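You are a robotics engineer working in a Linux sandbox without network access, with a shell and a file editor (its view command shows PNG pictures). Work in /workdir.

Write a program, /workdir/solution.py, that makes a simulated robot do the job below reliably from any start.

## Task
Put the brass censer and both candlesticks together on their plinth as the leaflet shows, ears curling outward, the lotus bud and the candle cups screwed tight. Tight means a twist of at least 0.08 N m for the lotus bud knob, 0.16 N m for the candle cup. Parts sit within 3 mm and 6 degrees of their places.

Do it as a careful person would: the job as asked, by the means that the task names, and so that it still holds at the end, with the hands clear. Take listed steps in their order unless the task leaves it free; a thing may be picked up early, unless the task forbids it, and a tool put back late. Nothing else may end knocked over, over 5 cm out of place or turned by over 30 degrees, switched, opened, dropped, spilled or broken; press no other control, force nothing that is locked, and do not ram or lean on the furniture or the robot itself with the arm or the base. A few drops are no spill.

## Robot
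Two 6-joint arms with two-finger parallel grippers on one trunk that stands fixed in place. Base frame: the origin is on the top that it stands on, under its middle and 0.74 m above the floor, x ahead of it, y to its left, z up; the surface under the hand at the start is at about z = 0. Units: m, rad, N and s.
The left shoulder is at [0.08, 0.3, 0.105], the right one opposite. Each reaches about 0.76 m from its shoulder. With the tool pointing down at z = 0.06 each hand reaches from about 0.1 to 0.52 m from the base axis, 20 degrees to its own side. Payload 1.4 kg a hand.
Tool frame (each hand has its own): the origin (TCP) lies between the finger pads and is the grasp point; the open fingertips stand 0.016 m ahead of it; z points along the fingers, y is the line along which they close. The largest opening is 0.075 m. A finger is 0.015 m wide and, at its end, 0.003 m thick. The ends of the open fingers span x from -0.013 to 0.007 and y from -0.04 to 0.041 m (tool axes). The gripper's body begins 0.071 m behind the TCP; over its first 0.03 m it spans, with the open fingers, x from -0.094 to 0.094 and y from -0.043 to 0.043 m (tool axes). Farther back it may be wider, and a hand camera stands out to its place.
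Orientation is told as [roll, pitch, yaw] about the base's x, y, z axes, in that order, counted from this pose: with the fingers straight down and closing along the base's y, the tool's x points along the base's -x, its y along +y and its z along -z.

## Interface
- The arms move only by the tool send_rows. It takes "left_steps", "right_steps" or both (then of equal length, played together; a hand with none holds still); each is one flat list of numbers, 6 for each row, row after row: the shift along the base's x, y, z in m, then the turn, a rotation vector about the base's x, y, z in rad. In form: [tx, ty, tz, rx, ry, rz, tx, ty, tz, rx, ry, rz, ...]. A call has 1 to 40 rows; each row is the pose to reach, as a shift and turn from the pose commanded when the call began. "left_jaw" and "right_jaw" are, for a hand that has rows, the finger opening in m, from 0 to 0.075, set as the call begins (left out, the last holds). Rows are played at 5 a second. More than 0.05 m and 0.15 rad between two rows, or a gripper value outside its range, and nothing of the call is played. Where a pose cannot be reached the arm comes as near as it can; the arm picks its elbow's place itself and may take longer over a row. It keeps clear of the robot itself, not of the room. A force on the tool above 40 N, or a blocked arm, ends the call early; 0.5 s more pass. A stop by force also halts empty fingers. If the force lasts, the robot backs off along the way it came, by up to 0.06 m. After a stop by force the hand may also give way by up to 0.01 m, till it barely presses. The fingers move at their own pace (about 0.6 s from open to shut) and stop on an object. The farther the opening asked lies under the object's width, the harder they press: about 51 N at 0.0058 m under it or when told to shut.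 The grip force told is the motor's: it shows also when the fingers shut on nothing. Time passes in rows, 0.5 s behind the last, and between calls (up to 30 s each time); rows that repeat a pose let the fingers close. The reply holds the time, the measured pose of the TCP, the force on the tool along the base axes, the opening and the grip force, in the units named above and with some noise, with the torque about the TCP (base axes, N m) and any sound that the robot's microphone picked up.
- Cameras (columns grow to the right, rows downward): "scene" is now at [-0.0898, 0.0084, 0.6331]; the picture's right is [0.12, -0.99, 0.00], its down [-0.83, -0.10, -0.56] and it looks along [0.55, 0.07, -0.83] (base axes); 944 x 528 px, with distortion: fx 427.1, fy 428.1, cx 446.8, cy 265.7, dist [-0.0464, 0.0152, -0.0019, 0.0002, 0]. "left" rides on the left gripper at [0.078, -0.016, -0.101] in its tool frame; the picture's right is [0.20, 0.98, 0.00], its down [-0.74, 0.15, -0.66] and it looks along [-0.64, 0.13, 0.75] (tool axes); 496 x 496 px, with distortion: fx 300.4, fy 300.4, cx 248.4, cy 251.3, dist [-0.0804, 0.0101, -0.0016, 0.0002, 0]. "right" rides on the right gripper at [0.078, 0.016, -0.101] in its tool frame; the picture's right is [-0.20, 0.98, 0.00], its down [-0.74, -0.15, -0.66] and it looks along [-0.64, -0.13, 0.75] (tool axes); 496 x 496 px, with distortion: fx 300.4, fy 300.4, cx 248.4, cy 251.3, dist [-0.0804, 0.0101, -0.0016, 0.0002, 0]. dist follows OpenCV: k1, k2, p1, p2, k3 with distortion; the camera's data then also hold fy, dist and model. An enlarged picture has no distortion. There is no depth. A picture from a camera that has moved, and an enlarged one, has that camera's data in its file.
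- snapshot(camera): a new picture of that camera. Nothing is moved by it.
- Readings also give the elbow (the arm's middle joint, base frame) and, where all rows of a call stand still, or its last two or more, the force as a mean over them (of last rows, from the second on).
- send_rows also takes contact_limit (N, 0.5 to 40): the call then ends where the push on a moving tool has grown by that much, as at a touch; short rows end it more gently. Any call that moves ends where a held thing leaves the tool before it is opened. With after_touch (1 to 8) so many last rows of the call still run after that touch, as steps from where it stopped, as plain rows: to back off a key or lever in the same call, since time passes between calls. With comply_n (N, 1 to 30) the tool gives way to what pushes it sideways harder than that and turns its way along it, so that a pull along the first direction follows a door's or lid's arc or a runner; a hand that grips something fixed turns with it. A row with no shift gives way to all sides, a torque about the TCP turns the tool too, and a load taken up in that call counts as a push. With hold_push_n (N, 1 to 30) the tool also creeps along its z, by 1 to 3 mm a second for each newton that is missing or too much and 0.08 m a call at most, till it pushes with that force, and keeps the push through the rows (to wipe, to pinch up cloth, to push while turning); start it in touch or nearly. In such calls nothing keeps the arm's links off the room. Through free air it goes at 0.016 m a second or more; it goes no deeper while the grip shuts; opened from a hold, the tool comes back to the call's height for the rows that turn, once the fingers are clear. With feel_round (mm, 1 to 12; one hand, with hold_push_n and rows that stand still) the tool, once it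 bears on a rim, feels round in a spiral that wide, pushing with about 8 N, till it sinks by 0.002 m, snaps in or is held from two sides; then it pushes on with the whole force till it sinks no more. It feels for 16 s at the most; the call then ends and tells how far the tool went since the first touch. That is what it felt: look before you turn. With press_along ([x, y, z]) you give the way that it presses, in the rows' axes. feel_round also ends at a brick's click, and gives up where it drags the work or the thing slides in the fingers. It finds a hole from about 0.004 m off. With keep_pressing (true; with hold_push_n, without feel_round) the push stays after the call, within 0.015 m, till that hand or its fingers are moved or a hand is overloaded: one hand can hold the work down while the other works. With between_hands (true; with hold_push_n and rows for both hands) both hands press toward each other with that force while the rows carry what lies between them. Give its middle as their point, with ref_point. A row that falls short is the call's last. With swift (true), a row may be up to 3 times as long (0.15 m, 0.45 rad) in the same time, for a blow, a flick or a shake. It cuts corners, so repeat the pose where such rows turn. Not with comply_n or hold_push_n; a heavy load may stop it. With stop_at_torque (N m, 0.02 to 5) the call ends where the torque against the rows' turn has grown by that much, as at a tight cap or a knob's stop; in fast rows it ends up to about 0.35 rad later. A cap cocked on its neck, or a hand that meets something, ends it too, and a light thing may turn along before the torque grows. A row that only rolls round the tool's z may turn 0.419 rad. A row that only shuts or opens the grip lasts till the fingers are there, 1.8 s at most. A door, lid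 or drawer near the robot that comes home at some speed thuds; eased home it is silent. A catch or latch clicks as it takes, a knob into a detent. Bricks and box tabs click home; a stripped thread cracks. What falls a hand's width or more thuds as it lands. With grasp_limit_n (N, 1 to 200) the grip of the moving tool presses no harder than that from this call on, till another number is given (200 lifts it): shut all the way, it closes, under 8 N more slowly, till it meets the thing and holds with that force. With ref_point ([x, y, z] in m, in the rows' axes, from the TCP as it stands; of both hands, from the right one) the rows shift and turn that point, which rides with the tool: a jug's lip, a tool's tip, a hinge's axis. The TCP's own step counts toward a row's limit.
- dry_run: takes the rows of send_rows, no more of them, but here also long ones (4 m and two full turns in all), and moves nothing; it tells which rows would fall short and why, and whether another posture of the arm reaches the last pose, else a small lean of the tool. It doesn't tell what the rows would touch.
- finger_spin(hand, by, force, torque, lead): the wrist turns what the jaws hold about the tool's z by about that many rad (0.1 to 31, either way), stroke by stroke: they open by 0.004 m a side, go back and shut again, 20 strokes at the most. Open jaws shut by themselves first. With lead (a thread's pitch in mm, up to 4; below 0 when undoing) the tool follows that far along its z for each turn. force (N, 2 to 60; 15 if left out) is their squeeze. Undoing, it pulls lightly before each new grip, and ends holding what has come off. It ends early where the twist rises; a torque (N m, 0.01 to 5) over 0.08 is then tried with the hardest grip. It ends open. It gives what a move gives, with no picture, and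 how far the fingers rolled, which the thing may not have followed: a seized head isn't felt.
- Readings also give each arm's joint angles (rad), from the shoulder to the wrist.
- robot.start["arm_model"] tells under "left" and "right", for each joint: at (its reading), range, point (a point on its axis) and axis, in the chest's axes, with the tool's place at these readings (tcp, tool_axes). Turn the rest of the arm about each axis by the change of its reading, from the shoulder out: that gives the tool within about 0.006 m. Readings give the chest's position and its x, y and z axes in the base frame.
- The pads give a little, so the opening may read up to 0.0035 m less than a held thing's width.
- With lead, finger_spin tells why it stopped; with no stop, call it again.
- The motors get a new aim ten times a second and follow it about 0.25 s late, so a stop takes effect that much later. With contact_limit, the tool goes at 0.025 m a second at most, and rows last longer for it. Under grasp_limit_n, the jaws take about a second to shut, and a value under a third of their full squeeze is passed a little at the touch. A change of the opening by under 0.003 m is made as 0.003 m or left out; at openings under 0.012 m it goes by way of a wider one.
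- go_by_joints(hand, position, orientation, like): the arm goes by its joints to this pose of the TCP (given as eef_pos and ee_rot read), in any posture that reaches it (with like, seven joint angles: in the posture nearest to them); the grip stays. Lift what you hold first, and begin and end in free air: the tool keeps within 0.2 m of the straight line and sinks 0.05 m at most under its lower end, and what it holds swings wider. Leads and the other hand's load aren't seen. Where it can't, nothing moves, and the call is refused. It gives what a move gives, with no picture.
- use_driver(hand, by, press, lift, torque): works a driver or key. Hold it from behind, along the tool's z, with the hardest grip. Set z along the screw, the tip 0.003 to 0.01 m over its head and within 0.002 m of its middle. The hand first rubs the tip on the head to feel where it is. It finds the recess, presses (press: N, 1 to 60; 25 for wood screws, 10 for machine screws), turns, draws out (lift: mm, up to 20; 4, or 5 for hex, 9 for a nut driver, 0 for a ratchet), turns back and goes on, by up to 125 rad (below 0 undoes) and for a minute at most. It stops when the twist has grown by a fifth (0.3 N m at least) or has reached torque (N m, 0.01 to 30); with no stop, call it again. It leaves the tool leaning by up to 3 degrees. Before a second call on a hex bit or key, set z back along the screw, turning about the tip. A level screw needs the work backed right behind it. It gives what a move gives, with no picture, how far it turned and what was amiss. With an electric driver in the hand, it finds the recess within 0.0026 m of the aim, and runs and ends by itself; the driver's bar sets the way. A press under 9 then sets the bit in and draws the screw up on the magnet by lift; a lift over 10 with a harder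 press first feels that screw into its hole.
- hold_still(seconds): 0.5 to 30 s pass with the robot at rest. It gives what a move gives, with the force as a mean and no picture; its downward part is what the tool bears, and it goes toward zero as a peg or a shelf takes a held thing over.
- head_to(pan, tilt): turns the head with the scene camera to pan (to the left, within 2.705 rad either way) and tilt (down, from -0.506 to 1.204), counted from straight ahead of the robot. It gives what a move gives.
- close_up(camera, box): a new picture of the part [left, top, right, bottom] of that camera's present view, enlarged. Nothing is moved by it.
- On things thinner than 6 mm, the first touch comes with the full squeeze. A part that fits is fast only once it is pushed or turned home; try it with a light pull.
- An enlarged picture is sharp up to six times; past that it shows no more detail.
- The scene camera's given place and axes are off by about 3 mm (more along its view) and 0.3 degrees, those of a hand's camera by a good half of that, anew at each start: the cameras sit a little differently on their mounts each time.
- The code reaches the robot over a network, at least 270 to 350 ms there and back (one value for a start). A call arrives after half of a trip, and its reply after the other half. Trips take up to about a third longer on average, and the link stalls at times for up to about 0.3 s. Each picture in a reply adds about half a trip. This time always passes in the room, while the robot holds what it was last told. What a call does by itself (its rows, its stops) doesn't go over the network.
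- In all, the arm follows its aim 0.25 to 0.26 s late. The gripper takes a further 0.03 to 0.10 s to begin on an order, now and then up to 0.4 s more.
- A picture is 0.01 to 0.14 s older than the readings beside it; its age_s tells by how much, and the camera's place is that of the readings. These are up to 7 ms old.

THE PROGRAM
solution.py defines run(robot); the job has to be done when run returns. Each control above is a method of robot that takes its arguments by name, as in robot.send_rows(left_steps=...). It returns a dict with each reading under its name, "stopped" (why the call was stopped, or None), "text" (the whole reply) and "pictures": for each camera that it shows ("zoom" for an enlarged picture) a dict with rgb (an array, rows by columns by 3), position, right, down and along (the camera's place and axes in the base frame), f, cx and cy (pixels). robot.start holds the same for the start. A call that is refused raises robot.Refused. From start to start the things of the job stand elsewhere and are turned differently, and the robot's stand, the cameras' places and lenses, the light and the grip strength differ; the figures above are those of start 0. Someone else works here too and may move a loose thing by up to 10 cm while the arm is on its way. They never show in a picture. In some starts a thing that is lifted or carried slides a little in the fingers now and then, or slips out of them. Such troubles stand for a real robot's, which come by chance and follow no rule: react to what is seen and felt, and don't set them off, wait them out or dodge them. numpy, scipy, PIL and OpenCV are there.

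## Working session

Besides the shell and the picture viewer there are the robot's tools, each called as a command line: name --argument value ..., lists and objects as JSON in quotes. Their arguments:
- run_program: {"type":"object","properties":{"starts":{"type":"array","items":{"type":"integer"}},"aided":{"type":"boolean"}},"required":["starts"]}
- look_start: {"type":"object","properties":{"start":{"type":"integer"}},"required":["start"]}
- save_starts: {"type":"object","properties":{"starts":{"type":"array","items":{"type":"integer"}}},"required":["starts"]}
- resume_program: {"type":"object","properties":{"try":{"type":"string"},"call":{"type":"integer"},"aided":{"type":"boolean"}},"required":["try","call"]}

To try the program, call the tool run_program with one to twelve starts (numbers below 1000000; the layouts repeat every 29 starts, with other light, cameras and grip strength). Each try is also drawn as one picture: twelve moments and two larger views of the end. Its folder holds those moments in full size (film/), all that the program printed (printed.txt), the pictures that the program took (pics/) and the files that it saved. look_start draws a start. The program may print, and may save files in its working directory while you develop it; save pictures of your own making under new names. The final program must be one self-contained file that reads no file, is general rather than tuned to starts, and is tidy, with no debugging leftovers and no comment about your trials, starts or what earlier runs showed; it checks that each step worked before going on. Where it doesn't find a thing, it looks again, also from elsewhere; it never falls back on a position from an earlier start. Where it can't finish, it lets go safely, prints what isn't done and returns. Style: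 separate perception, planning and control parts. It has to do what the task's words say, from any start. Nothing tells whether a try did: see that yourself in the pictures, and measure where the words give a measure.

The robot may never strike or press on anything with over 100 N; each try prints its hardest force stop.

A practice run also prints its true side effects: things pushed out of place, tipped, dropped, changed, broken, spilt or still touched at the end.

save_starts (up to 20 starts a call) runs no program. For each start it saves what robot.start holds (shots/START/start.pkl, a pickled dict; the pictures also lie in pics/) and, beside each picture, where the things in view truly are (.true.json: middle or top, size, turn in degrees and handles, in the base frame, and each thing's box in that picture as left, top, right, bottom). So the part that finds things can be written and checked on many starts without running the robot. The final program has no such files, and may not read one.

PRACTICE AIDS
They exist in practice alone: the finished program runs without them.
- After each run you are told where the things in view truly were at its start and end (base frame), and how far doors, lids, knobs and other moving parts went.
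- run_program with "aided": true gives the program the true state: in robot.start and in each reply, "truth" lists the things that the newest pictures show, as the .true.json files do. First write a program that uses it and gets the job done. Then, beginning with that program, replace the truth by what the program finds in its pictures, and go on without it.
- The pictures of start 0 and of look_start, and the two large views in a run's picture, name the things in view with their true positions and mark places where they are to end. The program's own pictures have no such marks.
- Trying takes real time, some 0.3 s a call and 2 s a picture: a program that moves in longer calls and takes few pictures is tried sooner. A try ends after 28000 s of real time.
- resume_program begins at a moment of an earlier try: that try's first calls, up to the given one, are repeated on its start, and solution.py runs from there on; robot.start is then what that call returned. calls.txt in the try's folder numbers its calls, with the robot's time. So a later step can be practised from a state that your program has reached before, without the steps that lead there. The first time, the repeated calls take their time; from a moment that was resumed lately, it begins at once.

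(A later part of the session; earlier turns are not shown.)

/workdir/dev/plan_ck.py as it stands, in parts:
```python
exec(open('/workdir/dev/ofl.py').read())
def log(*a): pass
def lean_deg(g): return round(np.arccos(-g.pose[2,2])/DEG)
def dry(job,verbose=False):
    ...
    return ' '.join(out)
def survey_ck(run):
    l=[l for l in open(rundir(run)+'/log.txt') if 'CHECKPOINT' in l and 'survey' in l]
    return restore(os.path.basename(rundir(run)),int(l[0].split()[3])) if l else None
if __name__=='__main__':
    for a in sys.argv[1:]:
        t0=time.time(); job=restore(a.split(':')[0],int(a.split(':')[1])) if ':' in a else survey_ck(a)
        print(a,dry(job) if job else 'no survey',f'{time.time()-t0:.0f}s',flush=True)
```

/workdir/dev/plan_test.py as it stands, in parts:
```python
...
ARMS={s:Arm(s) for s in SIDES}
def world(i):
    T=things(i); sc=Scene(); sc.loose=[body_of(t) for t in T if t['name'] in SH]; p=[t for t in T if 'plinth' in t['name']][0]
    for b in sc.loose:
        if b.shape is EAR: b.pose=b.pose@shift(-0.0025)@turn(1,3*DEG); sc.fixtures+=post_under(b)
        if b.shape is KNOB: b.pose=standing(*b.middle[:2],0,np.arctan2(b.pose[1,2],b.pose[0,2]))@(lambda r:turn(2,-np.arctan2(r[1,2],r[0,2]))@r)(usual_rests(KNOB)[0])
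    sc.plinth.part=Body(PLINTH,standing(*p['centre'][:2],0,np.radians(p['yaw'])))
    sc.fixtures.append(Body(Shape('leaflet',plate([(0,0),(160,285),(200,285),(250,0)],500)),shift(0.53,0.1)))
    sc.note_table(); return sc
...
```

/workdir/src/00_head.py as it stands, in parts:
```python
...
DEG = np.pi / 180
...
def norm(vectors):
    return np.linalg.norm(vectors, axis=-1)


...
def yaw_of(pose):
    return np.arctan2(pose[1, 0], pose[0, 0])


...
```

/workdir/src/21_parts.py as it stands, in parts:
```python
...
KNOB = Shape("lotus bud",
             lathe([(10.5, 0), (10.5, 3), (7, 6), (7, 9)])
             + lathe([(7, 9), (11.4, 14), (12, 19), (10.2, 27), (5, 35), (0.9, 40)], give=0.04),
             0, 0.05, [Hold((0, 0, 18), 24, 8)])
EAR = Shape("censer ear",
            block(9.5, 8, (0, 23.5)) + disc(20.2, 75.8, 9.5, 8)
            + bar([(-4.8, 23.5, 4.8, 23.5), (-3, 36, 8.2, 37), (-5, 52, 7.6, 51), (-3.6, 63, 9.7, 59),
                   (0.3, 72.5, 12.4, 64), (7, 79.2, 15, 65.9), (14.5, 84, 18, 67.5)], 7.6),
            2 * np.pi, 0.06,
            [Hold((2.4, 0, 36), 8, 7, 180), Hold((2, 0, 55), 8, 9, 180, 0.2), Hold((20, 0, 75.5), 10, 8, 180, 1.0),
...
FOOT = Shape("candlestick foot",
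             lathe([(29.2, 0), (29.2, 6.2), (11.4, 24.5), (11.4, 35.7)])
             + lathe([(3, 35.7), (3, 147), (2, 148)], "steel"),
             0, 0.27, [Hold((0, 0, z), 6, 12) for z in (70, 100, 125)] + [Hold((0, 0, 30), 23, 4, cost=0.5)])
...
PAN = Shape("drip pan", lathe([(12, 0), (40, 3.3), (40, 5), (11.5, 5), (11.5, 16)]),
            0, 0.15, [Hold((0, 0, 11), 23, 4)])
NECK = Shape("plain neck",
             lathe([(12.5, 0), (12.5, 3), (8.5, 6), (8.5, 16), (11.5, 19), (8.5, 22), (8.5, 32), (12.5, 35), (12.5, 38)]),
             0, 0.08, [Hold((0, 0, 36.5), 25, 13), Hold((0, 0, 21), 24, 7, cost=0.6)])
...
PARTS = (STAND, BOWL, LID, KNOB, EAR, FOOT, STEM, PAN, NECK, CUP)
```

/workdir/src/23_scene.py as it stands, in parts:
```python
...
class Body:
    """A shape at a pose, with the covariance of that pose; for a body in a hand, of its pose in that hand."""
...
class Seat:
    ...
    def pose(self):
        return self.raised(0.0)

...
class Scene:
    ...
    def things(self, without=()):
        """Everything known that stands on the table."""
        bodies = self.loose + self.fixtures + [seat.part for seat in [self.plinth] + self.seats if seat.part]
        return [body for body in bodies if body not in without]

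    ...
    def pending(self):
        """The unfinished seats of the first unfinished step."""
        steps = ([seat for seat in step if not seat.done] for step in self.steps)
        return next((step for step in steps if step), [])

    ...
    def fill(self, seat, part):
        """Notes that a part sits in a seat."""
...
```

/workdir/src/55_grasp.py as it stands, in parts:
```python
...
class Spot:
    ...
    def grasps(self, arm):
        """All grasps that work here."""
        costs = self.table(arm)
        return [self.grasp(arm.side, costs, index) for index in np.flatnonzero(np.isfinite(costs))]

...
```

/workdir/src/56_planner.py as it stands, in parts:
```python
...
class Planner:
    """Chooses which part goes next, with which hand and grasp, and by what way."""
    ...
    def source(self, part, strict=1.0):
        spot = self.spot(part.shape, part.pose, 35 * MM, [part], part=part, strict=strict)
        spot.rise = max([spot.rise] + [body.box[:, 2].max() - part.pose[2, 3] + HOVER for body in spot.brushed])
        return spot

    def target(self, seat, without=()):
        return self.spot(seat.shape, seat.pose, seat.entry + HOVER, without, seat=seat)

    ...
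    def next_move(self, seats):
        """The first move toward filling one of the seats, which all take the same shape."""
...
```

```bash
cd /workdir && cat src/55_grasp.py src/50_plan.py
```

```text
# =============================================================================
# Planning: grasps
# =============================================================================

LEAST_GAP = 4 * MM
JOINT_MARGIN = 0.035
BACK_OFF = 40 * MM
HOVER = 8 * MM
AZIMUTH_STEP = AZIMUTHS[1]


def strain(arm, q, gaps, strict=1.0):
    """A cost that grows as gaps get narrow and joints near their ends."""
    margin = arm.margin(q)
    cost = (6 * MM / np.maximum(gaps, MM)) ** 2 + 0.04 / np.maximum(margin, 0.01) + 0.1 * q[..., 5] ** 2
    return np.where((gaps >= strict * LEAST_GAP) & (margin >= strict * JOINT_MARGIN), cost, np.inf)


def clockwise(costs, steps):
    """For each azimuth (the last axis), the costs of it and of the next steps clockwise."""
    return np.array([np.roll(costs, step, -1) for step in range(steps + 1)])


class Spot:
    """A pose that a part is taken from or put at, with what each arm can do there.

    The part goes straight up from it by rise. others gives for each side the bodies of the
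    other arm. At a seat the part may be turned to any way in which it looks the same, and
    the hand must be able to give a screwed part its first turn. shunned are the hands and tool
    poses with which something went wrong before. strict scales the gaps and margins asked for.
    """

    def __init__(self, shape, pose, rise, things, others, seat=None, part=None, shunned=(), strict=1.0):
        self.shape, self.pose, self.rise, self.seat, self.part = shape, pose, rise, seat, part
        self.shunned, self.strict = shunned, strict
        self.brushed = [body for body in things if body.shape.holds and norm(body.pose[:2, 3] - pose[:2, 3]) < 0.01]
        self.obstacles = {side: [b for b in things if b not in self.brushed] + others[side] for side in SIDES}
        self.screwed, self.snug = bool(seat and seat.twist), bool(part and post_under(part))
        every = max(1, round(shape.period / AZIMUTH_STEP)) if seat else len(AZIMUTHS)
        self.turns = np.arange(0, len(AZIMUTHS), every)
        self.tables = {}

    def gaps(self, arm, q, hold, opened):
        return clearance(arm, q, hold.opening if opened else hold.width, self.obstacles[arm.side], None,
                         self.brushed + [Body(self.shape, self.pose)] * opened)

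    def costs(self, arm, hold, tools, strict=1.0):
        """Cost of taking or leaving the part with each tool pose; inf where it can't be done.

        The shut hand goes straight up, and the open hand backs off along its fingers, at least half the way.
        """
        stages = [(tools, True), (shift(z=self.rise) @ tools, False), (tools @ shift(z=-BACK_OFF / 2), True)]
        stages += [(shift(z=height) @ tools, False) for height in np.arange(0.02, self.rise - 0.005, 0.025)]
        stages += [(tools @ shift(z=-BACK_OFF), True)]
        costs = np.where((tools[:, 2, 2] < -0.2) & (not (self.snug and hold.slanted)), 0.0, np.inf)
        for poses, _ in stages[:3]:
            live = np.flatnonzero(costs < np.inf)
            costs[live[arm.margin(arm.backward(poses[live])) < -0.1]] = np.inf
        for poses, opened in stages:
            live, own = np.flatnonzero(costs < np.inf), np.full(len(costs), np.inf)
            q = arm.solve(poses[live], rounds=2)
            reached = arm.margin(q) >= 0
            if reached.any():
                own[live[reached]] = strain(arm, q[reached], self.gaps(arm, q[reached], hold, opened), strict)
            costs = np.maximum(costs, np.minimum(own, 3) if poses is stages[-1][0] else own)
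        weight = np.cross(self.pose[:3, :3] @ (self.shape.centre - hold.point), self.shape.mass * GRAVITY * UP)
        costs += np.nan_to_num(10 * abs(tools[:, :3, 1] @ weight))
        if self.seat:
            sight = unit(apply(inverse(tools), self.pose[:3, 3]) - LENS * [1, arm.sign, 1]) @ (LENS_AXIS * [1, arm.sign, 1])
            costs += np.nan_to_num(np.arccos(np.minimum(sight, 1)) / (27 * DEG)) ** 6
        for side, tool in self.shunned:
            if side == arm.side:
                apart = norm(tools[:, :3, 3] - tool[:3, 3])
                costs += 1.0 * (apart < 0.04) + 3 * (apart + 0.05 * abs(tools - tool)[:, :3, :3].max((1, 2)) < 0.03)
        return costs

    def with_first_turn(self, costs):
        """Costs by azimuth, with those of going on clockwise from there if the part is screwed."""
        if not self.screwed:
            return costs
        return np.min([clockwise(costs, steps).max(0) + extra for steps, extra in ((2, 3), (4, 0.4), (7, 0))], 0)

    def table(self, arm):
        """Cost of each grasp, by hold, lean and azimuth."""
        if arm.side not in self.tables:
            costs = np.array([hold.cost + self.costs(arm, hold, (self.pose @ grasps).reshape(-1, 4, 4), self.strict)
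                              for hold, grasps in zip(self.shape.holds, self.shape.grasps)])
            costs = self.with_first_turn(costs.reshape(self.shape.grasps.shape[:3]))
            self.tables[arm.side] = (np.min([np.roll(costs, -k, 2) for k in self.turns], 0)
                                     + 0.25 * (LEANS[:, None] - 27 * DEG) ** 2)
        return self.tables[arm.side]

    def grasp(self, side, costs, flat_index):
        index = np.unravel_index(flat_index, costs.shape)
        return Grasp(side, self.shape.holds[index[0]], self.shape.grasps[index], costs[index])

    def grasps(self, arm):
        """All grasps that work here."""
        costs = self.table(arm)
        return [self.grasp(arm.side, costs, index) for index in np.flatnonzero(np.isfinite(costs))]

    def spin_for(self, arm, grip):
        """The best turn of a gripped part here, and how far the hand can go on clockwise; None if none works."""
        costs = self.costs(arm, grip.hold, self.pose @ turn(2, AZIMUTHS) @ inverse(grip.pose), strict=0.4)
        reach = np.cumprod(np.isfinite(clockwise(costs, 8)), 0).sum(0) - 1
        total = self.with_first_turn(costs)
        best = self.turns[total[self.turns].argmin()]
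        return (AZIMUTHS[best], reach[best] * AZIMUTH_STEP) if np.isfinite(total[best]) else None


class Grasp:
    """A way for one hand to grip a part; pose is the tool's in the part's frame."""

    def __init__(self, side, hold, pose, cost=0.0):
        self.side, self.hold, self.pose, self.cost = side, hold, pose, cost


def direct_grasp(arms, source, target):
    """The cheapest grasp that serves at both spots; None if there is none."""
    grasps = []
    for side, arm in arms.items():
        near = max(norm(spot.pose[:2, 3] - arm.base[:2]) for spot in (source, target)) < 0.74
        if near and np.isfinite(source.table(arm)).any():
            costs = source.table(arm) + target.table(arm)
            grasps.append(source.grasp(side, costs, costs.argmin()))
    return cheapest(grasps)


def cheapest(choices):
    return min((c for c in choices if c and np.isfinite(c.cost)), key=lambda choice: choice.cost, default=None)


class Stroke:
    """A way to turn a seated part: a grasp at azimuth 0, and the azimuths to come in at, begin at and end at."""

    def __init__(self, grasp, entry, begin, end, cost):
        self.grasp, self.entry, self.begin, self.end, self.cost = grasp, entry, begin, end, cost


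def best_stroke(arm, spot, press, longest):
    """The best stroke of one arm that can press down with press (N), of longest steps at most."""
    hold, grasps = spot.shape.holds[0], spot.shape.grasps[0]
    tools = (spot.pose @ grasps).reshape(-1, 4, 4)
    q = arm.solve(tools, rounds=2)
    live = np.flatnonzero((arm.margin(q) > 0) & (tools[:, 2, 2] < -0.2))
    if not len(live):
        return None
    q = q[live]
    aims = q + arm.lead(q, np.zeros(3), -press * UP)
    robot = [body for body in spot.obstacles[arm.side] if body.shape.look == "robot"]
    pressable = (arm.margin(aims) > 0.015) & (clearance(arm, aims, hold.width, robot) > 2 * LEAST_GAP)
    costs = np.full(len(tools), np.inf)
    costs[live] = np.where(pressable, strain(arm, q, spot.gaps(arm, q, hold, True)), np.inf)
    costs, entries = costs.reshape(grasps.shape[:2]), spot.costs(arm, hold, tools).reshape(grasps.shape[:2])
    strokes = []
    for steps in range(2, longest + 1):
        ways_in = clockwise(entries, steps)
        total = clockwise(costs, steps).max(0) + 0.3 * ways_in.min(0) + 2 * LEANS[:, None] ** 2 + 25 / steps
        lean, begin = np.unravel_index(total.argmin(), total.shape)
        azimuths = (begin - np.array([ways_in[:, lean, begin].argmin(), 0, steps])) * AZIMUTH_STEP
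        strokes.append(Stroke(Grasp(arm.side, hold, grasps[lean, 0]), *azimuths, total.min()))
    return cheapest(strokes)


class Handover:
    """A part passes from one hand to the other, with the giving tool at a pose in the air."""

    def __init__(self, giving, taking, tool, cost):
        self.giving, self.taking, self.tool, self.cost = giving, taking, tool, cost


def hand_gaps(pairs):
    """Least gaps between two hands at one part, as the second comes in and the first leaves."""
    gaps = np.empty(len(pairs))
    for holds in {(a.hold, b.hold) for a, b in pairs}:
        chosen = [i for i, (a, b) in enumerate(pairs) if (a.hold, b.hold) == holds]
        first, second = (np.array([pairs[i][k].pose for i in chosen]) for k in (0, 1))
        giver, taker = pairs[0][0].side, pairs[0][1].side
        stages = [stage for back in (shift(), shift(z=-BACK_OFF / 2), shift(z=-BACK_OFF))
                  for stage in ((first, holds[0].width, second @ back, holds[1].opening),
                                (first @ back, holds[0].opening, second, holds[1].width))]
        gaps[chosen] = np.min([gaps_between(sum(hand_movers(taker, b, b_width), []), hand_bodies(giver, a, a_width))
                               for a, a_width, b, b_width in stages], 0)
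    return gaps


def free_grasps(shape, side):
    """All grasps of a part in the air in which only the fingertips come near it."""
    grasps = []
    for hold, poses in zip(shape.holds, shape.grasps):
        poses = poses[:, hold.fits].reshape(-1, 4, 4)
        gaps = np.min([gaps_between(hand_movers(side, poses @ shift(z=-back), hold.opening)[1], [Body(shape, shift())])
                       for back in (0, BACK_OFF / 2)], 0)
        grasps += [Grasp(side, hold, pose, hold.cost + (6 * MM / gap) ** 2) for pose, gap in zip(poses, gaps) if gap > LEAST_GAP]
    return grasps


def roomy_pairs(givings, takings, rng):
    """Some pairs of grasps that leave room for both hands, with their costs; the cheapest first."""
    pairs = list(itertools.product(givings, takings))
    pairs = [pairs[i] for i in rng.permutation(len(pairs))[:1000]]
    return sorted([(a, b, a.cost + b.cost + (10 * MM / gap) ** 2) for (a, b), gap in zip(pairs, hand_gaps(pairs))
                   if gap > 1.5 * LEAST_GAP], key=lambda pair: pair[2])


def handovers(arms, givings, takings, things, rng):
    """Some handovers that work, from giving grasps to taking ones."""
    pairs = roomy_pairs(givings, takings, rng)[:60]
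    if not pairs:
        return []
    giver, taker = arms[pairs[0][0].side], arms[pairs[0][1].side]
    q = rng.uniform([0.3, -0.7, 0.9, -0.6, 0.5, -1.8], [1.4, 0.6, 2.4, 1.4, 2.6, 1.8], (30000, 6))
    tools = giver.forward(q)
    q = q[(abs(tools[:, :3, 3] - [0.33, 0, 0.28]) < [0.1, 0.13, 0.06]).all(1) & (tools[:, 2, 2] < 0.2)]
    which = rng.integers(0, len(pairs), len(q))
    tools = giver.frames(q, giver.true_links)[6]
    reaching = tools @ np.array([inverse(a.pose) @ b.pose for a, b, _ in pairs])[which]
    margins = np.min([arm.margin(arm.solve(poses @ shift(z=-back), rounds=1))
                      for arm, poses in ((giver, tools), (taker, reaching)) for back in (0, BACK_OFF)], 0)
    costs = np.array([cost for _, _, cost in pairs])[which] + 0.3 / np.maximum(margins, 1e-3) + reaching[:, 2, 2]
    kept = [i for i in np.argsort(costs)[:80] if margins[i] > 0.12]
    if not kept:
        return []
    q, other = q[kept], taker.solve(reaching[kept], rounds=2)
    for arm, own, far_arm, far in ((giver, q, taker, other), (taker, other, giver, q)):
        limbs = robot_bodies(far_arm.side, far_arm.frames(far, far_arm.true_links), 0.0)[3:]
        costs[kept] += strain(arm, own, clearance(arm, own, 0.03, things + limbs) / 3)
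    return [Handover(*pairs[which[i]][:2], tools[i], costs[i]) for i in kept if np.isfinite(costs[i])]


# =============================================================================
# Planning: ways that keep clear
# =============================================================================

FAR = 0.04
JOINT_WEIGHTS = np.array([0.35, 0.3, 0.3, 0.18, 0.15, 0.07])
POST_BODY, MOUNTS_BODY = Body(POST, np.eye(4)), Body(MOUNTS, np.eye(4))


def gaps_between(movers, bodies):
    """Least distance from moving groups of points to bodies, for each of n cases; FAR at most.

    A mover is (n poses, cluster, allowance). A body's pose is one pose, or one for each case.
    """
    middles = np.array([apply(poses, cluster[0]) for poses, cluster, _ in movers])
    radii = np.array([cluster[1] for _, cluster, _ in movers])[:, None]
    gaps = np.full(middles.shape[1], FAR)
    for body in bodies:
        back = inverse(body.pose)
        local = np.einsum("...ij,...j->...i", back[..., :3, :3], middles) + back[..., :3, 3]
        near = norm(local - np.clip(local, body.shape.low, body.shape.high)) - radii < gaps
        for index in np.flatnonzero(near.any(1)):
            poses, (_, _, points), allowance = movers[index]
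            cases = np.flatnonzero(near[index] & (gaps > 0))
            relative = (back if back.ndim == 2 else back[cases]) @ poses[cases]
            gaps[cases] = np.minimum(gaps[cases], body.shape.distance(apply(relative, points)).min(1) + allowance)
    return gaps


def hand_movers(side, tools, width):
    """The fingertips, and the rest of the hand, as movers."""
    fingers = [(tools @ shift(y=sign * width / 2), FINGERS[sign].clusters) for sign in (-1, 1)]
    return ([(poses, clusters[0], 2.5 * MM) for poses, clusters in fingers],
            [(poses, cluster, MM) for poses, clusters in fingers for cluster in clusters[1:]]
            + [(tools, cluster, -MM) for cluster in PALMS[side].clusters])


def clearance(arm, q, width, obstacles, grip=None, brushed=(), floor=0.0):
    """Least gap between the arm (with what it grips) and everything else, for each row of q.

    The fingertips may come near brushed bodies. The hand has to stay above floor. Gaps to the
    shoulders and upper arms count for less, as the robot keeps a margin there.
    """
    frames = arm.frames(q, arm.true_links)
    tips, hand = hand_movers(arm.side, frames[6], width)
    load = [(frames[6] @ grip.pose, grip.part.shape.clusters[0], 0.0)] if grip else []
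    limbs = [(frames[joint], cluster, -4 * MM) for joint in (1, 2, 3) for cluster in LIMBS[joint].clusters]
    stout = [body for body in obstacles if body.shape in LIMBS[:2]]
    to_stout = np.minimum(gaps_between(tips + hand + load, stout + [Body(LIMBS[j], frames[j]) for j in (0, 1)]),
                          gaps_between(tips + hand, [MOUNTS_BODY]))
    gaps = np.min([gaps_between(tips + hand + load + limbs, [POST_BODY] + [b for b in obstacles if b not in stout]),
                   to_stout * abs(to_stout) / FAR, gaps_between(limbs, stout)], 0)
    if brushed:
        gaps = np.minimum(gaps, gaps_between(hand, brushed))
    for movers, level in ((tips + hand + load, floor), (limbs, 0.0)):
        for poses, (middle, radius, points), allowance in movers:
            low = np.flatnonzero(apply(poses, middle)[:, 2] - radius - level < gaps)
            heights = poses[low, 2, :3] @ points.T + poses[low, 2, 3:] - level
            gaps[low] = np.minimum(gaps[low], heights.min(1, initial=1) + allowance)
    return gaps


class Router:
    """Finds a way for one arm through joint space that keeps clear of obstacles.

    If both ends have the hand above floor, it stays there all the way.
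    """

    ROUNDS = ((22 * MM, 0, 0), (22 * MM, 50, 0.5), (16 * MM, 60, 1), (13 * MM, 60, 1), (10 * MM, 80, 1.5), (7 * MM, 120, 2))

    def __init__(self, arm, start, goal, width, obstacles, grip=None, floor=0.0):
        self.arm, self.grip, self.ends = arm, grip, np.array([start, goal])
        floor *= clearance(arm, self.ends, width, [], grip, floor=floor).min() > 0.01
        self.gaps = lambda q: clearance(arm, q, width, obstacles, grip, floor=floor)
        self.end_gaps, self.end_points = self.gaps(self.ends), arm.forward(self.ends)[:, :3, 3]

    def clear(self, q, wanted):
        """Which postures keep the wanted gap; less will do near the two ends."""
        away = norm(self.arm.forward(q)[:, None, :3, 3] - self.end_points)
        return self.gaps(q) >= np.minimum(wanted, (0.8 * self.end_gaps - MM + 0.15 * away).min(1))

    def clear_lines(self, starts, ends, wanted):
        """Which straight ways are clear; each is tried ever more finely."""
        good, pieces = np.ones(len(starts), bool), 2
        lengths = (abs(ends - starts) * JOINT_WEIGHTS).sum(1)
        while len(live := np.flatnonzero(good & (lengths > 0.007 * pieces))):
            shares = np.arange(1, pieces, 2)[:, None, None] / pieces
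            q = starts[live] + shares * (ends - starts)[live]
            good[live] = self.clear(q.reshape(-1, 6), wanted).reshape(q.shape[:2]).all(0)
            pieces *= 2
        return good

    def lengths(self, nodes):
        """Cost of the way between any two postures; tipping a heavy load counts too."""
        lengths = norm((nodes[:, None] - nodes) * JOINT_WEIGHTS) + 0.03
        if self.grip:
            downs = (self.arm.forward(nodes) @ self.grip.pose)[:, 2, :3]
            tipping = np.minimum(norm(downs - downs[0]), norm(downs - downs[1])) * self.grip.part.shape.mass
            lengths += tipping[:, None] + tipping
        return lengths

    def route(self, rng):
        """The corners of the way after its start; None if none is found."""
        nodes, good = self.ends, np.zeros((2, 2), bool)
        for wanted, count, wildness in self.ROUNDS:
            fresh = np.r_[waypoints_between(self.arm, self.ends, count, wildness, rng),
                          waypoints_near(self.arm, self.ends, count // 3, rng)]
            nodes = np.r_[nodes, fresh[self.clear(fresh, wanted)]] if len(fresh) else nodes
            lengths, good = self.lengths(nodes), np.pad(good, (0, len(nodes) - len(good)))
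            tried = good | np.eye(len(nodes), dtype=bool)
            for attempt in range(5):
                far, before = dijkstra(sparse.csr_matrix(lengths * good), indices=[0, 1], return_predecessors=True)
                guess = np.where(np.isfinite(far), far, lengths[:2] + 1)
                through = guess[0][:, None] + lengths + guess[1]
                through[tried | (np.isinf(far[0])[:, None] & np.isinf(far[1]))] = np.inf
                order = np.argsort(through, axis=None)[:70]
                first, second = np.unravel_index(order[through.flat[order] < far[0, 1]], through.shape)
                if attempt == 4 or not len(first):
                    break
                tried[first, second] = tried[second, first] = True
                good[first, second] = good[second, first] = self.clear_lines(nodes[first], nodes[second], wanted)
            if np.isfinite(far[0, 1]):
                route = [before[1, 0]]
                while route[-1] != 1:
                    route.append(before[1, route[-1]])
                return nodes[route]
        return None


def waypoints_near(arm, postures, count, rng):
    """Random postures a little above or behind given ones."""
    tools = arm.forward(postures[rng.integers(0, len(postures), count)])
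    tools[:, :3, 3] += (rng.normal(size=(count, 3)) * 0.015 + np.outer(rng.uniform(0, 0.07, count), UP)
                        - tools[:, :3, 2] * rng.uniform(-0.01, 0.05, (count, 1)))
    q = arm.backward(tools)
    return q[arm.margin(q) > 0.02]


def waypoints_between(arm, ends, count, wildness, rng):
    """Random postures, most of them above the ends of a way or above the way itself."""
    share = np.clip(rng.uniform(-0.7, 1.7, (count * 3, 1)), 0, 1)
    tools = arm.forward(ends[0] + share * (ends[1] - ends[0]))
    lift = rng.uniform(0.1, 1, count * 3)
    tools[:, 2, 3] += lift * np.maximum(0.2 + 0.12 * wildness - tools[:, 2, 3], 0.1 * wildness)
    outward = tools[:, :2, 3] - arm.base[:2]
    inward = np.maximum(norm(outward) - 0.22, 0) * np.maximum(rng.uniform(-1, 1, count * 3), 0) * min(2 * wildness, 1)
    tools[:, :2, 3] += rng.normal(size=(count * 3, 2)) * 0.03 * wildness - unit(outward) * inward[:, None]
    q = arm.backward(tools)
    q[:, 3] = np.minimum(q[:, 3], JOINT_RANGE[3, 1] - 0.12)
    q[:, 3] -= rng.uniform(0, 0.4 * wildness, count * 3) * rng.integers(0, 2, count * 3)
    return q[arm.margin(q) > 0.08][:count]
```

```bash
cd /workdir && python3 - <<'EOF'
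s=open('dev/plan_test.py').read()
head=s.split("def lean_deg")[0]
ck=open('dev/plan_ck.py').read()
dry=ck[ck.index('def log(*a)'):ck.index('def survey_ck')]
open('dev/plan_test.py','w').write(head+"import types\n"+dry+'''if __name__=='__main__':
  for i in map(int,sys.argv[1:]) if sys.argv[1:] else range(29):
    sc=world(i); t0=time.time()
    job=types.SimpleNamespace(scene=sc,planner=Planner(ARMS,sc,np.random.default_rng(0)),driver=types.SimpleNamespace(arms=ARMS))
    print(i,dry(job),f'{time.time()-t0:.0f}s',flush=True)
''')
EOF
(timeout 570 python3 dev/plan_test.py $(seq 2 2 28) > /tmp/pt_a.txt 2>&1 &) ; timeout 570 python3 dev/plan_test.py $(seq 3 2 27) > /tmp/pt_b.txt 2>&1; sleep 20; cat /tmp/pt_a.txt /tmp/pt_b.txt | sort -n
```

```text
2 bud:l52/2[l120][l75] ear:l8/1>r82h0/4>l30h2/3(9s) stem:r23/0>l120h1/6>r75h0/3(24s) PAN!take cup:l30/1[l120][l75] cup? 45s
3 lid? bud:r120/3>l45h0/4[r120][r75] stem? cup:l38/1[l120][l75] cup:r38/1[r135][r75] 22s
4 bud:l38/2R bud:l38/1[l120][l75] ear:l30/1>r112h0/8>l30h1/6(7s) cup:l38/1[l120][l75] cup? 24s
5 bud? stem? cup:l45/1[l120][l75] cup:r38/1[r105][r75] 17s
6 bud:r30/5R bud:l38/1[l120][l75] ear:l38/1>r120h0/5>l38h2/4(11s) stem? cup:r38/1[r120][r75] cup:l38/1[l105][l75] 31s
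7 bud:r52/1[r120][r75] ear? cup:l38/1[r120][r75] cup:r38/1[r120][r75] 15s
8 bud:l60/5[r135][r75] cup:l38/1[l120][l75] cup? 15s
9 bud? stem? cup:r38/1[r135][r75] cup:l38/1[l135][l75] 18s
10 bud:r112/2>l30h0/4[l120][l75](8s) ear:r0/1>l120h0/5>r30h1/4(11s) PAN!take cup:l30/1[r120][r75] cup? 34s
11 bud? ear:r8/1!HAND!HAND!HAND!HAND(6s) cup:l45/1[r135][r75] cup:r23/4[r105][r75] 21s
12 bud:r68/4[l120][l75] stem? cup:r45/1[r135][r75] cup:l38/1[l105][l75] 16s
13 FOOT!take bud:r68/10!HAND!HAND!HAND!HAND[r120][r75](9s) stem? stem? cup:l45/1[l120][l75] cup:r38/1[r120][r75] 23s
14 bud:r38/2R bud:r38/1[l105][l75] ear:r8/2>l128h0/8>r68h4/7 cup:l30/1[l105][l75] cup? 19s
15 bud:r52/1[l120][l75] ear:l23/1>r135h0/7>l15h1/5(7s) cup:l38/1[l135][l75] cup? 23s
16 bud:r60/1[l135][l75] cup:l38/1[r120][r75] cup? 15s
17 bud:r68/2[r120][r75] cup:l38/1[l120][l75] cup? 17s
18 bud:l68/2[l120][l75] ear:l30/1>r120h0/7>l30h1/6 cup:l38/1[l120][l75] cup? 18s
19 bud:r52/1[r135][r75] stem? NECK!take cup:l45/1[l135][l75] cup:r38/1[r105][r75] 14s
20 bud:r75/7[l105][l75] cup:l30/1[l120][l75] cup? 11s
21 bud:r82/1!HAND!HAND!HAND!HAND[l120][l75](16s) cup:l38/1[l120][l75] cup? 29s
22 bud:r105/3>l30h0/4[l120][l75] ear:r30/1>l52h2/5 stem? cup:l52/1[r120][r75] cup? 17s
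23 bud:r52/1[r120][r75] ear:r30/1>l68h2/7 neck? cup:l38/1[r120][r75] cup:l45/1[l120][l75] 15s
24 bud:l38/2R bud:l38/1[l135][l75] cup:l38/1[l120][l75] cup? 11s
25 bud:r112/2>l45h0/5[r120][r75] ear:r15/0!HAND!HAND!HAND!HAND cup:l38/1[r135][r75] cup? 17s
26 bud:l38/2R bud:l38/1[l105][l75] cup:l38/1[l120][l75] cup? 12s
27 bud:l112/4>r52h0/4[l120][l75] ear:r8/1!HAND!HAND!HAND!HAND(6s) cup:l38/1[l135][l75] cup? 23s
```

```bash
cd /workdir && cat > /tmp/p1.py <<'EOF'
exec(open('/workdir/dev/plan_test.py').read().split("if __name__")[0])
def upto(i,shape):
    sc=world(i); pl=Planner(ARMS,sc,np.random.default_rng(0))
    while (seats:=sc.pending())[0].shape is not shape:
        sh=seats[0].shape
        b=next((b for b in sc.loose if b.shape is sh),None) or Body(sh,None); b.pose=seats[0].pose; sc.fill(seats[0],b); seats[0].tight=True
    return sc,pl
if __name__=='__main__':
  for i,sh in ((2,PAN),(10,PAN),(19,NECK),(13,FOOT),(21,KNOB),(11,EAR),(25,EAR),(27,EAR)):
    sc,pl=upto(i,sh)
    print(i,'plinth',sc.plinth.part.pose[:2,3].round(3),round(yaw_of(sc.plinth.part.pose)/DEG))
    for p in sc.loose:
        if p.shape is sh:
            near=sorted([(round(float(norm(b.pose[:2,3]-p.pose[:2,3])),3),b.shape.name[-5:]) for b in sc.things([p])])[:3]
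            print('  ',sh.name,p.pose[:3,3].round(3),round(yaw_of(p.pose)/DEG),near,[(a.side,s,len(pl.source(p,s).grasps(a))) for a in ARMS.values() for s in (1,0.35)])
    for seat in sc.pending(): print('   seat',seat.pose[:3,3].round(3),[(a.side,len(pl.target(seat).grasps(a))) for a in ARMS.values()])
EOF
python3 /tmp/p1.py; cat src/21_parts.py src/22_hand.py
```

```text
def rounded_board(length, width, bottom, top, radius, count):
    """A board with rounded edges, in count pieces along x."""
    layers = ((0, 2, 1), (2, 0, 1), (2, 2, 0), (0.85, 0.85, 0.42))
    corners = np.concatenate([block(length - a * radius, width - b * radius, (bottom + c * radius, top - c * radius))[0].corners
                              for a, b, c in layers])
    cuts = np.linspace(-length / 2, length / 2, count + 1) * MM
    return [Piece(np.c_[np.clip(corners[:, 0], *span), corners[:, 1:]], "wood") for span in zip(cuts, cuts[1:])]


PLINTH_TOP = 20.5 * MM
RING_OFFSET = 131.7 * MM
SOCKET_OFFSET = 52.5 * MM
PITCH = 1 * MM

PLINTH = Shape("plinth", rounded_board(360, 110, 8, 20.5, 2.3, 7) + block(334, 70, (20.5, 25), "wood", None), np.pi)
STAND = Shape("censer stand",
              block(80, 56, (0, 7.5)) + block(66.8, 44.6, (7.5, 12.5))
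              + lathe([(20.4, 12.5), (13.3, 22), (12, 28), (13.9, 36), (22, 43), (22, 45)]) + block(23.8, 13.4, (45, 55)),
              np.pi, 0.37, [Hold((0, 0, 44), 44, 13)])
BOWL = Shape("censer bowl",
             block(37, 31, (0, 10))
             + lathe([(21, 10), (27.1, 15), (35.8, 20), (42.4, 31), (43.5, 38), (42.6, 47), (35.4, 58), (25, 65)], give=0.02)
             + lathe([(27.9, 65), (27.9, 75)]) + block((43, 61.4), 15.7, (28, 51.5)) + block((-61.4, -43), 15.7, (28, 51.5)),
             np.pi, 0.55, [Hold((0, 0, 70), 55.8, 3.5)])
LID = Shape("censer lid",
            lathe([(23, 0), (23, 7), (28.5, 7), (28.5, 15)])
            + lathe([(28.5, 15), (24.6, 20.4), (19.3, 26.4), (14.9, 30.3), (10, 32)], give=0.02)
            + lathe([(10, 32), (10, 35), (3, 35), (3, 42), (2, 43)]),
            0, 0.15, [Hold((0, 0, 13), 57, 4)])
KNOB = Shape("lotus bud",
             lathe([(10.5, 0), (10.5, 3), (7, 6), (7, 9)])
             + lathe([(7, 9), (11.4, 14), (12, 19), (10.2, 27), (5, 35), (0.9, 40)], give=0.04),
             0, 0.05, [Hold((0, 0, 18), 24, 8)])
EAR = Shape("censer ear",
            block(9.5, 8, (0, 23.5)) + disc(20.2, 75.8, 9.5, 8)
            + bar([(-4.8, 23.5, 4.8, 23.5), (-3, 36, 8.2, 37), (-5, 52, 7.6, 51), (-3.6, 63, 9.7, 59),
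                   (0.3, 72.5, 12.4, 64), (7, 79.2, 15, 65.9), (14.5, 84, 18, 67.5)], 7.6),
            2 * np.pi, 0.06,
            [Hold((2.4, 0, 36), 8, 7, 180), Hold((2, 0, 55), 8, 9, 180, 0.2), Hold((20, 0, 75.5), 10, 8, 180, 1.0),
             Hold((2, 0, 38), 12.5, 5, 180, 1.5, True), Hold((1.5, 0, 49), 13, 6, 180, 1.7, True),
             Hold((1.5, 0, 49), 13, 2.5, 180, 2.0, True)])
FOOT = Shape("candlestick foot",
             lathe([(29.2, 0), (29.2, 6.2), (11.4, 24.5), (11.4, 35.7)])
             + lathe([(3, 35.7), (3, 147), (2, 148)], "steel"),
             0, 0.27, [Hold((0, 0, z), 6, 12) for z in (70, 100, 125)] + [Hold((0, 0, 30), 23, 4, cost=0.5)])
STEM = Shape("fluted stem",
             lathe([(13.5, 0), (13.5, 3), (10.2, 5.8)])
             + lathe([(10.2, 5.8), (16.5, 12), (17.8, 18), (17.4, 24), (14.6, 31), (9.4, 40.8)], give=0.03)
             + lathe([(9.4, 40.8), (9.4, 44.4), (12, 47), (12, 50)]),
             0, 0.16, [Hold((0, 0, 48.5), 24, 9), Hold((0, 0, 20), 35.6, 7, cost=0.6)])
PAN = Shape("drip pan", lathe([(12, 0), (40, 3.3), (40, 5), (11.5, 5), (11.5, 16)]),
            0, 0.15, [Hold((0, 0, 11), 23, 4)])
NECK = Shape("plain neck",
             lathe([(12.5, 0), (12.5, 3), (8.5, 6), (8.5, 16), (11.5, 19), (8.5, 22), (8.5, 32), (12.5, 35), (12.5, 38)]),
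             0, 0.08, [Hold((0, 0, 36.5), 25, 13), Hold((0, 0, 21), 24, 7, cost=0.6)])
CUP = Shape("candle cup", lathe([(11.5, 0), (11.5, 3), (9, 5), (9, 8.5), (13.5, 13.5), (13.7, 28), (17, 32), (17, 34)]),
            0, 0.08, [Hold((0, 0, 33), 34, 12), Hold((0, 0, 26), 33, 7, cost=0.6)])
TENON = Shape("tenon", block(8, 6.5, (3, 18)))
EAR_POST = Shape("ear block", block(56, 32, (0, 5), "wood") + block(25, 24, (5, 26), "wood"), np.pi)
POST = Shape("camera post", lathe([(66, 0), (66, 34)], "robot", None, 12)
             + block((-76, 41), 82, (30, 700), "robot", None))
PARTS = (STAND, BOWL, LID, KNOB, EAR, FOOT, STEM, PAN, NECK, CUP)


def solid(*layers):
    """A convex grey piece from layers of (z, x span, y span) in mm."""
    return [Piece(np.array([(x, y, z) for z, xs, ys in layers for x in xs for y in ys]) * MM, "robot", None)]


def strut(start, end, width):
    """A square bar between two points in mm."""
    along = unit(np.subtract(end, start))
    across = unit(np.cross(along, [0.1, 1, 0.1]))
    spokes = np.array([across, np.cross(along, across)]) * width / 2
    corners = [tip + a * spokes[0] + b * spokes[1] for tip in (start, end) for a in (-1, 1) for b in (-1, 1)]
    return [Piece(np.array(corners) * MM, "robot", None)]


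def finger(sign):
    """One finger in the tool's frame with the jaws shut."""
    def out(thickness):
        return 0, sign * thickness
    pieces = (solid((15, (-6, 6.5), out(3)), (-20, (-35, 6.5), out(14)))
              + solid((-20, (-35, 6.5), out(14)), (-42, (-60, 6.5), out(21)))
              + solid((-42, (-60, 6.5), out(21)), (-57, (-98, 6.5), out(27)), (-66, (-98, 6.5), out(27))))
    return Shape("finger", pieces, gap=5 * MM)


LENS, LENS_AXIS = np.array([78, -16, -101]) * MM, np.array([-0.64, 0.13, 0.75])


def palm(sign):
    """The gripper's body, with the camera on its bracket, in the tool's frame."""
    lens = LENS * [1, sign, 1] / MM
    back = lens - 12 * LENS_AXIS * [1, sign, 1]
    motor = lathe([(30, -200), (30, -95)], "robot", None, 12)[0]
    motor.corners[:, 0] -= HAND_OFFSET
    return Shape("palm", solid((-60, (-100, 7), (-43, 43)), (-95, (-95, 3), (-43, 43))) + [motor]
                 + strut(lens, 2 * back - lens, 24) + strut(back, np.array([-20, 0, -125]), 10), gap=9 * MM)


FINGERS = {sign: finger(sign) for sign in (-1, 1)}
PALMS = {"left": palm(1), "right": palm(-1)}
LIMBS = [Shape(name, sum((block(*spans, "robot", None) for spans in boxes), []), gap=20 * MM) for name, boxes in (
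    ("shoulder", [((-35, 52), 80, (-105, 35))]),
    ("upper arm", [(66, 80, (-33, 60)), (60, 54, (60, 215)), (68, 84, (215, 298))]),
    ("forearm", [((-75, 35), 84, (-33, 35)), ((-96, -10), 84, (20, 90)), ((-98, -24), 64, (90, 180)),
                 ((-96, -24), 74, (180, 278))]),
    ("wrist", [((-33, 32), 74, (-32, 108)), ((-97, -33), 66, (38, 106))]))]
MOUNTS = Shape("arm mounts", sum((block((24, 96), (y - 100, y + 100), (0, 60), "robot", None) for y in (-300, 300)), []))


def hand_bodies(side, tool, width):
    return [Body(FINGERS[sign], tool @ shift(y=sign * width / 2)) for sign in (-1, 1)] + [Body(PALMS[side], tool)]


def robot_bodies(side, frames, width):
    """The bodies of one arm at these joint frames and jaw opening."""
    return hand_bodies(side, frames[6], width) + [Body(shape, frame) for shape, frame in zip(LIMBS, frames)]

Traceback (most recent call last):
  File "/tmp/p1.py", line 1, in <module>
    exec(open('/workdir/dev/plan_test.py').read().split("if __name__")[0])
    ~~~~^^^^^^^^^^^^^^^^^^^^^^^^^^^^^^^^^^^^^^^^^^^^^^^^^^^^^^^^^^^^^^^^^^
  File "<string>", line 1
    exec(open('/workdir/dev/fit_test.py').read().split("
                                                       ^
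SyntaxError: unterminated string literal (detected at line 1)
```

```bash
cd /workdir && sed -i '1s/.*/exec(open("\/workdir\/dev\/plan_test.py").read().rsplit("if __name__",1)[0])/' /tmp/p1.py && python3 /tmp/p1.py
```

```text
2 plinth [0.321 0.36 ] 7
   drip pan [0.511 0.563 0.   ] -171 [(0.196, ' foot'), (0.196, ' stem'), (0.24, 'r ear')] [('left', 1, 38), ('left', 0.35, 42), ('right', 1, 0), ('right', 0.35, 0)]
   drip pan [ 0.593 -0.068  0.   ] -56 [(0.179, 'aflet'), (0.254, ' neck'), (0.405, 'block')] [('left', 1, 0), ('left', 0.35, 0), ('right', 1, 0), ('right', 0.35, 0)]
   seat [0.19  0.344 0.106] [('left', 72), ('right', 72)]
   seat [0.452 0.376 0.106] [('left', 192), ('right', 0)]
10 plinth [0.26  0.081] -87
   drip pan [0.55  0.346 0.   ] 58 [(0.17, 'e cup'), (0.244, ' neck'), (0.247, 'aflet')] [('left', 1, 0), ('left', 0.35, 0), ('right', 1, 0), ('right', 0.35, 0)]
   drip pan [ 0.394 -0.106  0.   ] 105 [(0.139, ' foot'), (0.139, ' stem'), (0.149, 'block')] [('left', 1, 42), ('left', 0.35, 47), ('right', 1, 132), ('right', 0.35, 137)]
   seat [0.253 0.213 0.106] [('left', 336), ('right', 72)]
   seat [ 0.267 -0.051  0.106] [('left', 288), ('right', 360)]
19 plinth [ 0.287 -0.131] -90
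   plain neck [0.596 0.24  0.   ] 18 [(0.155, 'aflet'), (0.257, 'e cup'), (0.391, ' foot')] [('left', 1, 0), ('left', 0.35, 0), ('right', 1, 0), ('right', 0.35, 0)]
   plain neck [ 0.314 -0.59   0.   ] 62 [(0.214, 'block'), (0.215, 'block'), (0.229, 'e cup')] [('left', 1, 0), ('left', 0.35, 0), ('right', 1, 328), ('right', 0.35, 352)]
   seat [0.287 0.001 0.122] [('left', 792), ('right', 720)]
   seat [ 0.287 -0.263  0.122] [('left', 192), ('right', 792)]
13 plinth [ 0.3   -0.053] 76
   candlestick foot [0.612 0.319 0.   ] -20 [(0.207, 'p pan'), (0.212, 'e cup'), (0.234, 'aflet')] [('left', 1, 0), ('left', 0.35, 0), ('right', 1, 0), ('right', 0.35, 0)]
   candlestick foot [ 0.369 -0.292  0.   ] 91 [(0.072, 'block'), (0.072, 'r ear'), (0.104, 'p pan')] [('left', 1, 41), ('left', 0.35, 43), ('right', 1, 492), ('right', 0.35, 575)]
   seat [ 0.268 -0.181  0.02 ] [('left', 864), ('right', 1560)]
   seat [0.332 0.075 0.02 ] [('left', 1584), ('right', 1368)]
21 plinth [0.28 0.05] -89
   lotus bud [ 0.148 -0.185  0.01 ] 106 [(0.131, 'block'), (0.131, 'r ear'), (0.17, ' foot')] [('left', 1, 10), ('left', 0.35, 18), ('right', 1, 6), ('right', 0.35, 16)]
   seat [0.28  0.05  0.168] [('left', 216), ('right', 192)]
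11 plinth [ 0.251 -0.205] -95
   censer ear [ 0.116 -0.443  0.005] -104 [(0.0, 'block'), (0.044, 'block'), (0.044, 'r ear')] [('left', 1, 0), ('left', 0.35, 0), ('right', 1, 27), ('right', 0.35, 29)]
   censer ear [ 0.159 -0.454  0.005] -104 [(0.0, 'block'), (0.044, 'block'), (0.044, 'r ear')] [('left', 1, 0), ('left', 0.35, 0), ('right', 1, 39), ('right', 0.35, 40)]
   seat [ 0.246 -0.257  0.095] [('left', 2), ('right', 4)]
   seat [ 0.256 -0.153  0.095] [('left', 24), ('right', 41)]
25 plinth [ 0.251 -0.209] -93
   censer ear [ 0.194 -0.465  0.005] -58 [(0.0, 'block'), (0.045, 'block'), (0.045, 'r ear')] [('left', 1, 0), ('left', 0.35, 0), ('right', 1, 22), ('right', 0.35, 26)]
   censer ear [ 0.232 -0.441  0.005] -58 [(0.0, 'block'), (0.045, 'block'), (0.045, 'r ear')] [('left', 1, 0), ('left', 0.35, 0), ('right', 1, 33), ('right', 0.35, 35)]
   seat [ 0.248 -0.261  0.095] [('left', 1), ('right', 3)]
   seat [ 0.254 -0.157  0.095] [('left', 21), ('right', 42)]
27 plinth [0.28 0.14] -90
   censer ear [ 0.125 -0.109  0.005] -55 [(0.0, 'block'), (0.045, 'block'), (0.045, 'r ear')] [('left', 1, 0), ('left', 0.35, 1), ('right', 1, 53), ('right', 0.35, 54)]
   censer ear [ 0.162 -0.084  0.005] -55 [(0.0, 'block'), (0.045, 'block'), (0.045, 'r ear')] [('left', 1, 18), ('left', 0.35, 22), ('right', 1, 64), ('right', 0.35, 66)]
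   seat [0.28  0.088 0.095] [('left', 41), ('right', 45)]
   seat [0.28  0.192 0.095] [('left', 32), ('right', 3)]
```

```bash
cd /workdir && cat > /tmp/p2.py <<'EOF'
exec(open("/tmp/p1.py").read().rsplit("if __name__",1)[0])
def desc(g): return f"{g.side[0]}h{g.hold and [s for s in PARTS if g.hold in s.holds][0].holds.index(g.hold)}/{lean_deg(g)}/{round(np.degrees(np.arctan2(-g.pose[1,2],-g.pose[0,2])))}/{g.cost:.1f}"
for i,sh in ((11,EAR),(25,EAR),(27,EAR),(21,KNOB)):
    sc,pl=upto(i,sh)
    print(i)
    for seat in sc.pending():
        t=pl.target(seat)
        for a in ARMS.values():
            G=sorted(t.grasps(a),key=lambda g:g.cost)
            if len(G)<6: print('  seat',seat.pose[:3,3].round(3),[desc(g) for g in G])
    while (seats:=sc.pending())[0].shape is sh:
        m=pl.next_move(seats); print('  move',m.part.pose[:3,3].round(3),desc(m.grasp),round(m.cost,1),m.seat.pose[:3,3].round(3))
        src=pl.source(m.part); t=pl.target(m.seat)
        for a in ARMS.values():
            for way in pl.pass_once,pl.pass_twice:
                h=way(src.grasps(a),t,sc.things([m.part])); print('     ',a.side,way.__name__,h and (desc(h.giving),desc(h.taking),round(h.cost,1)))
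        m.part.pose=m.seat.pose; sc.fill(m.seat,m.part); m.seat.tight=True
        if m.seat.base is None: break
EOF
python3 /tmp/p2.py
```

```text
11
  seat [ 0.246 -0.257  0.095] ['lh2/52/-180/8.6', 'lh2/60/-180/10.7']
  seat [ 0.246 -0.257  0.095] ['rh0/15/0/3.1', 'rh0/23/0/3.1', 'rh5/45/-90/3.7', 'rh5/38/-90/4.4']
  move [ 0.116 -0.443  0.005] rh0/8/-180/1.4 1.4 [ 0.256 -0.153  0.095]
      left pass_once None
      left pass_twice None
      right pass_once None
      right pass_twice ('rh2/30/-180/1.5', 'lh0/75/0/4.2', np.float64(7.1))
  move [ 0.159 -0.454  0.005] rh2/15/-180/1.3 12.8 [ 0.246 -0.257  0.095]
      left pass_once None
      left pass_twice None
      right pass_once None
      right pass_twice ('rh2/15/-180/1.3', 'lh0/98/0/7.7', np.float64(10.1))
25
  seat [ 0.248 -0.261  0.095] ['lh2/60/-180/10.7']
  seat [ 0.248 -0.261  0.095] ['rh0/15/0/3.1', 'rh5/45/-90/3.7', 'rh5/38/-90/4.4']
  move [ 0.194 -0.465  0.005] rh0/15/-180/1.3 1.3 [ 0.254 -0.157  0.095]
      left pass_once None
      left pass_twice None
      right pass_once None
      right pass_twice ('rh2/30/-180/1.3', 'lh0/120/0/3.6', np.float64(5.9))
  move [ 0.232 -0.441  0.005] rh1/15/-180/0.6 13.7 [ 0.248 -0.261  0.095]
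      left pass_once None
      left pass_twice None
      right pass_once None
      right pass_twice ('rh2/15/-180/1.3', 'lh0/112/180/6.8', np.float64(10.4))
27
  seat [0.28  0.192 0.095] ['rh2/45/-180/7.0', 'rh2/52/-180/8.6', 'rh2/60/-180/11.0']
  move [ 0.162 -0.084  0.005] lh0/23/-180/1.2 1.2 [0.28  0.088 0.095]
      left pass_once None
      left pass_twice ('lh2/23/-180/1.3', 'rh0/82/0/3.9', np.float64(6.1))
      right pass_once ('rh2/45/0/1.7', 'lh3/60/-90/5.1', np.float64(9.0))
      right pass_twice ('rh2/8/0/1.4', 'lh0/105/-180/3.3', np.float64(5.8))
  move [ 0.125 -0.109  0.005] rh0/8/0/0.9 14.1 [0.28  0.192 0.095]
      left pass_once None
      left pass_twice None
      right pass_once None
      right pass_twice ('rh2/8/180/1.6', 'lh0/135/-180/9.2', np.float64(12.1))
21
  move [ 0.148 -0.185  0.01 ] rh0/82/15/0.8 14.3 [0.28  0.05  0.168]
      left pass_once None
      left pass_twice None
      right pass_once None
      right pass_twice None
```

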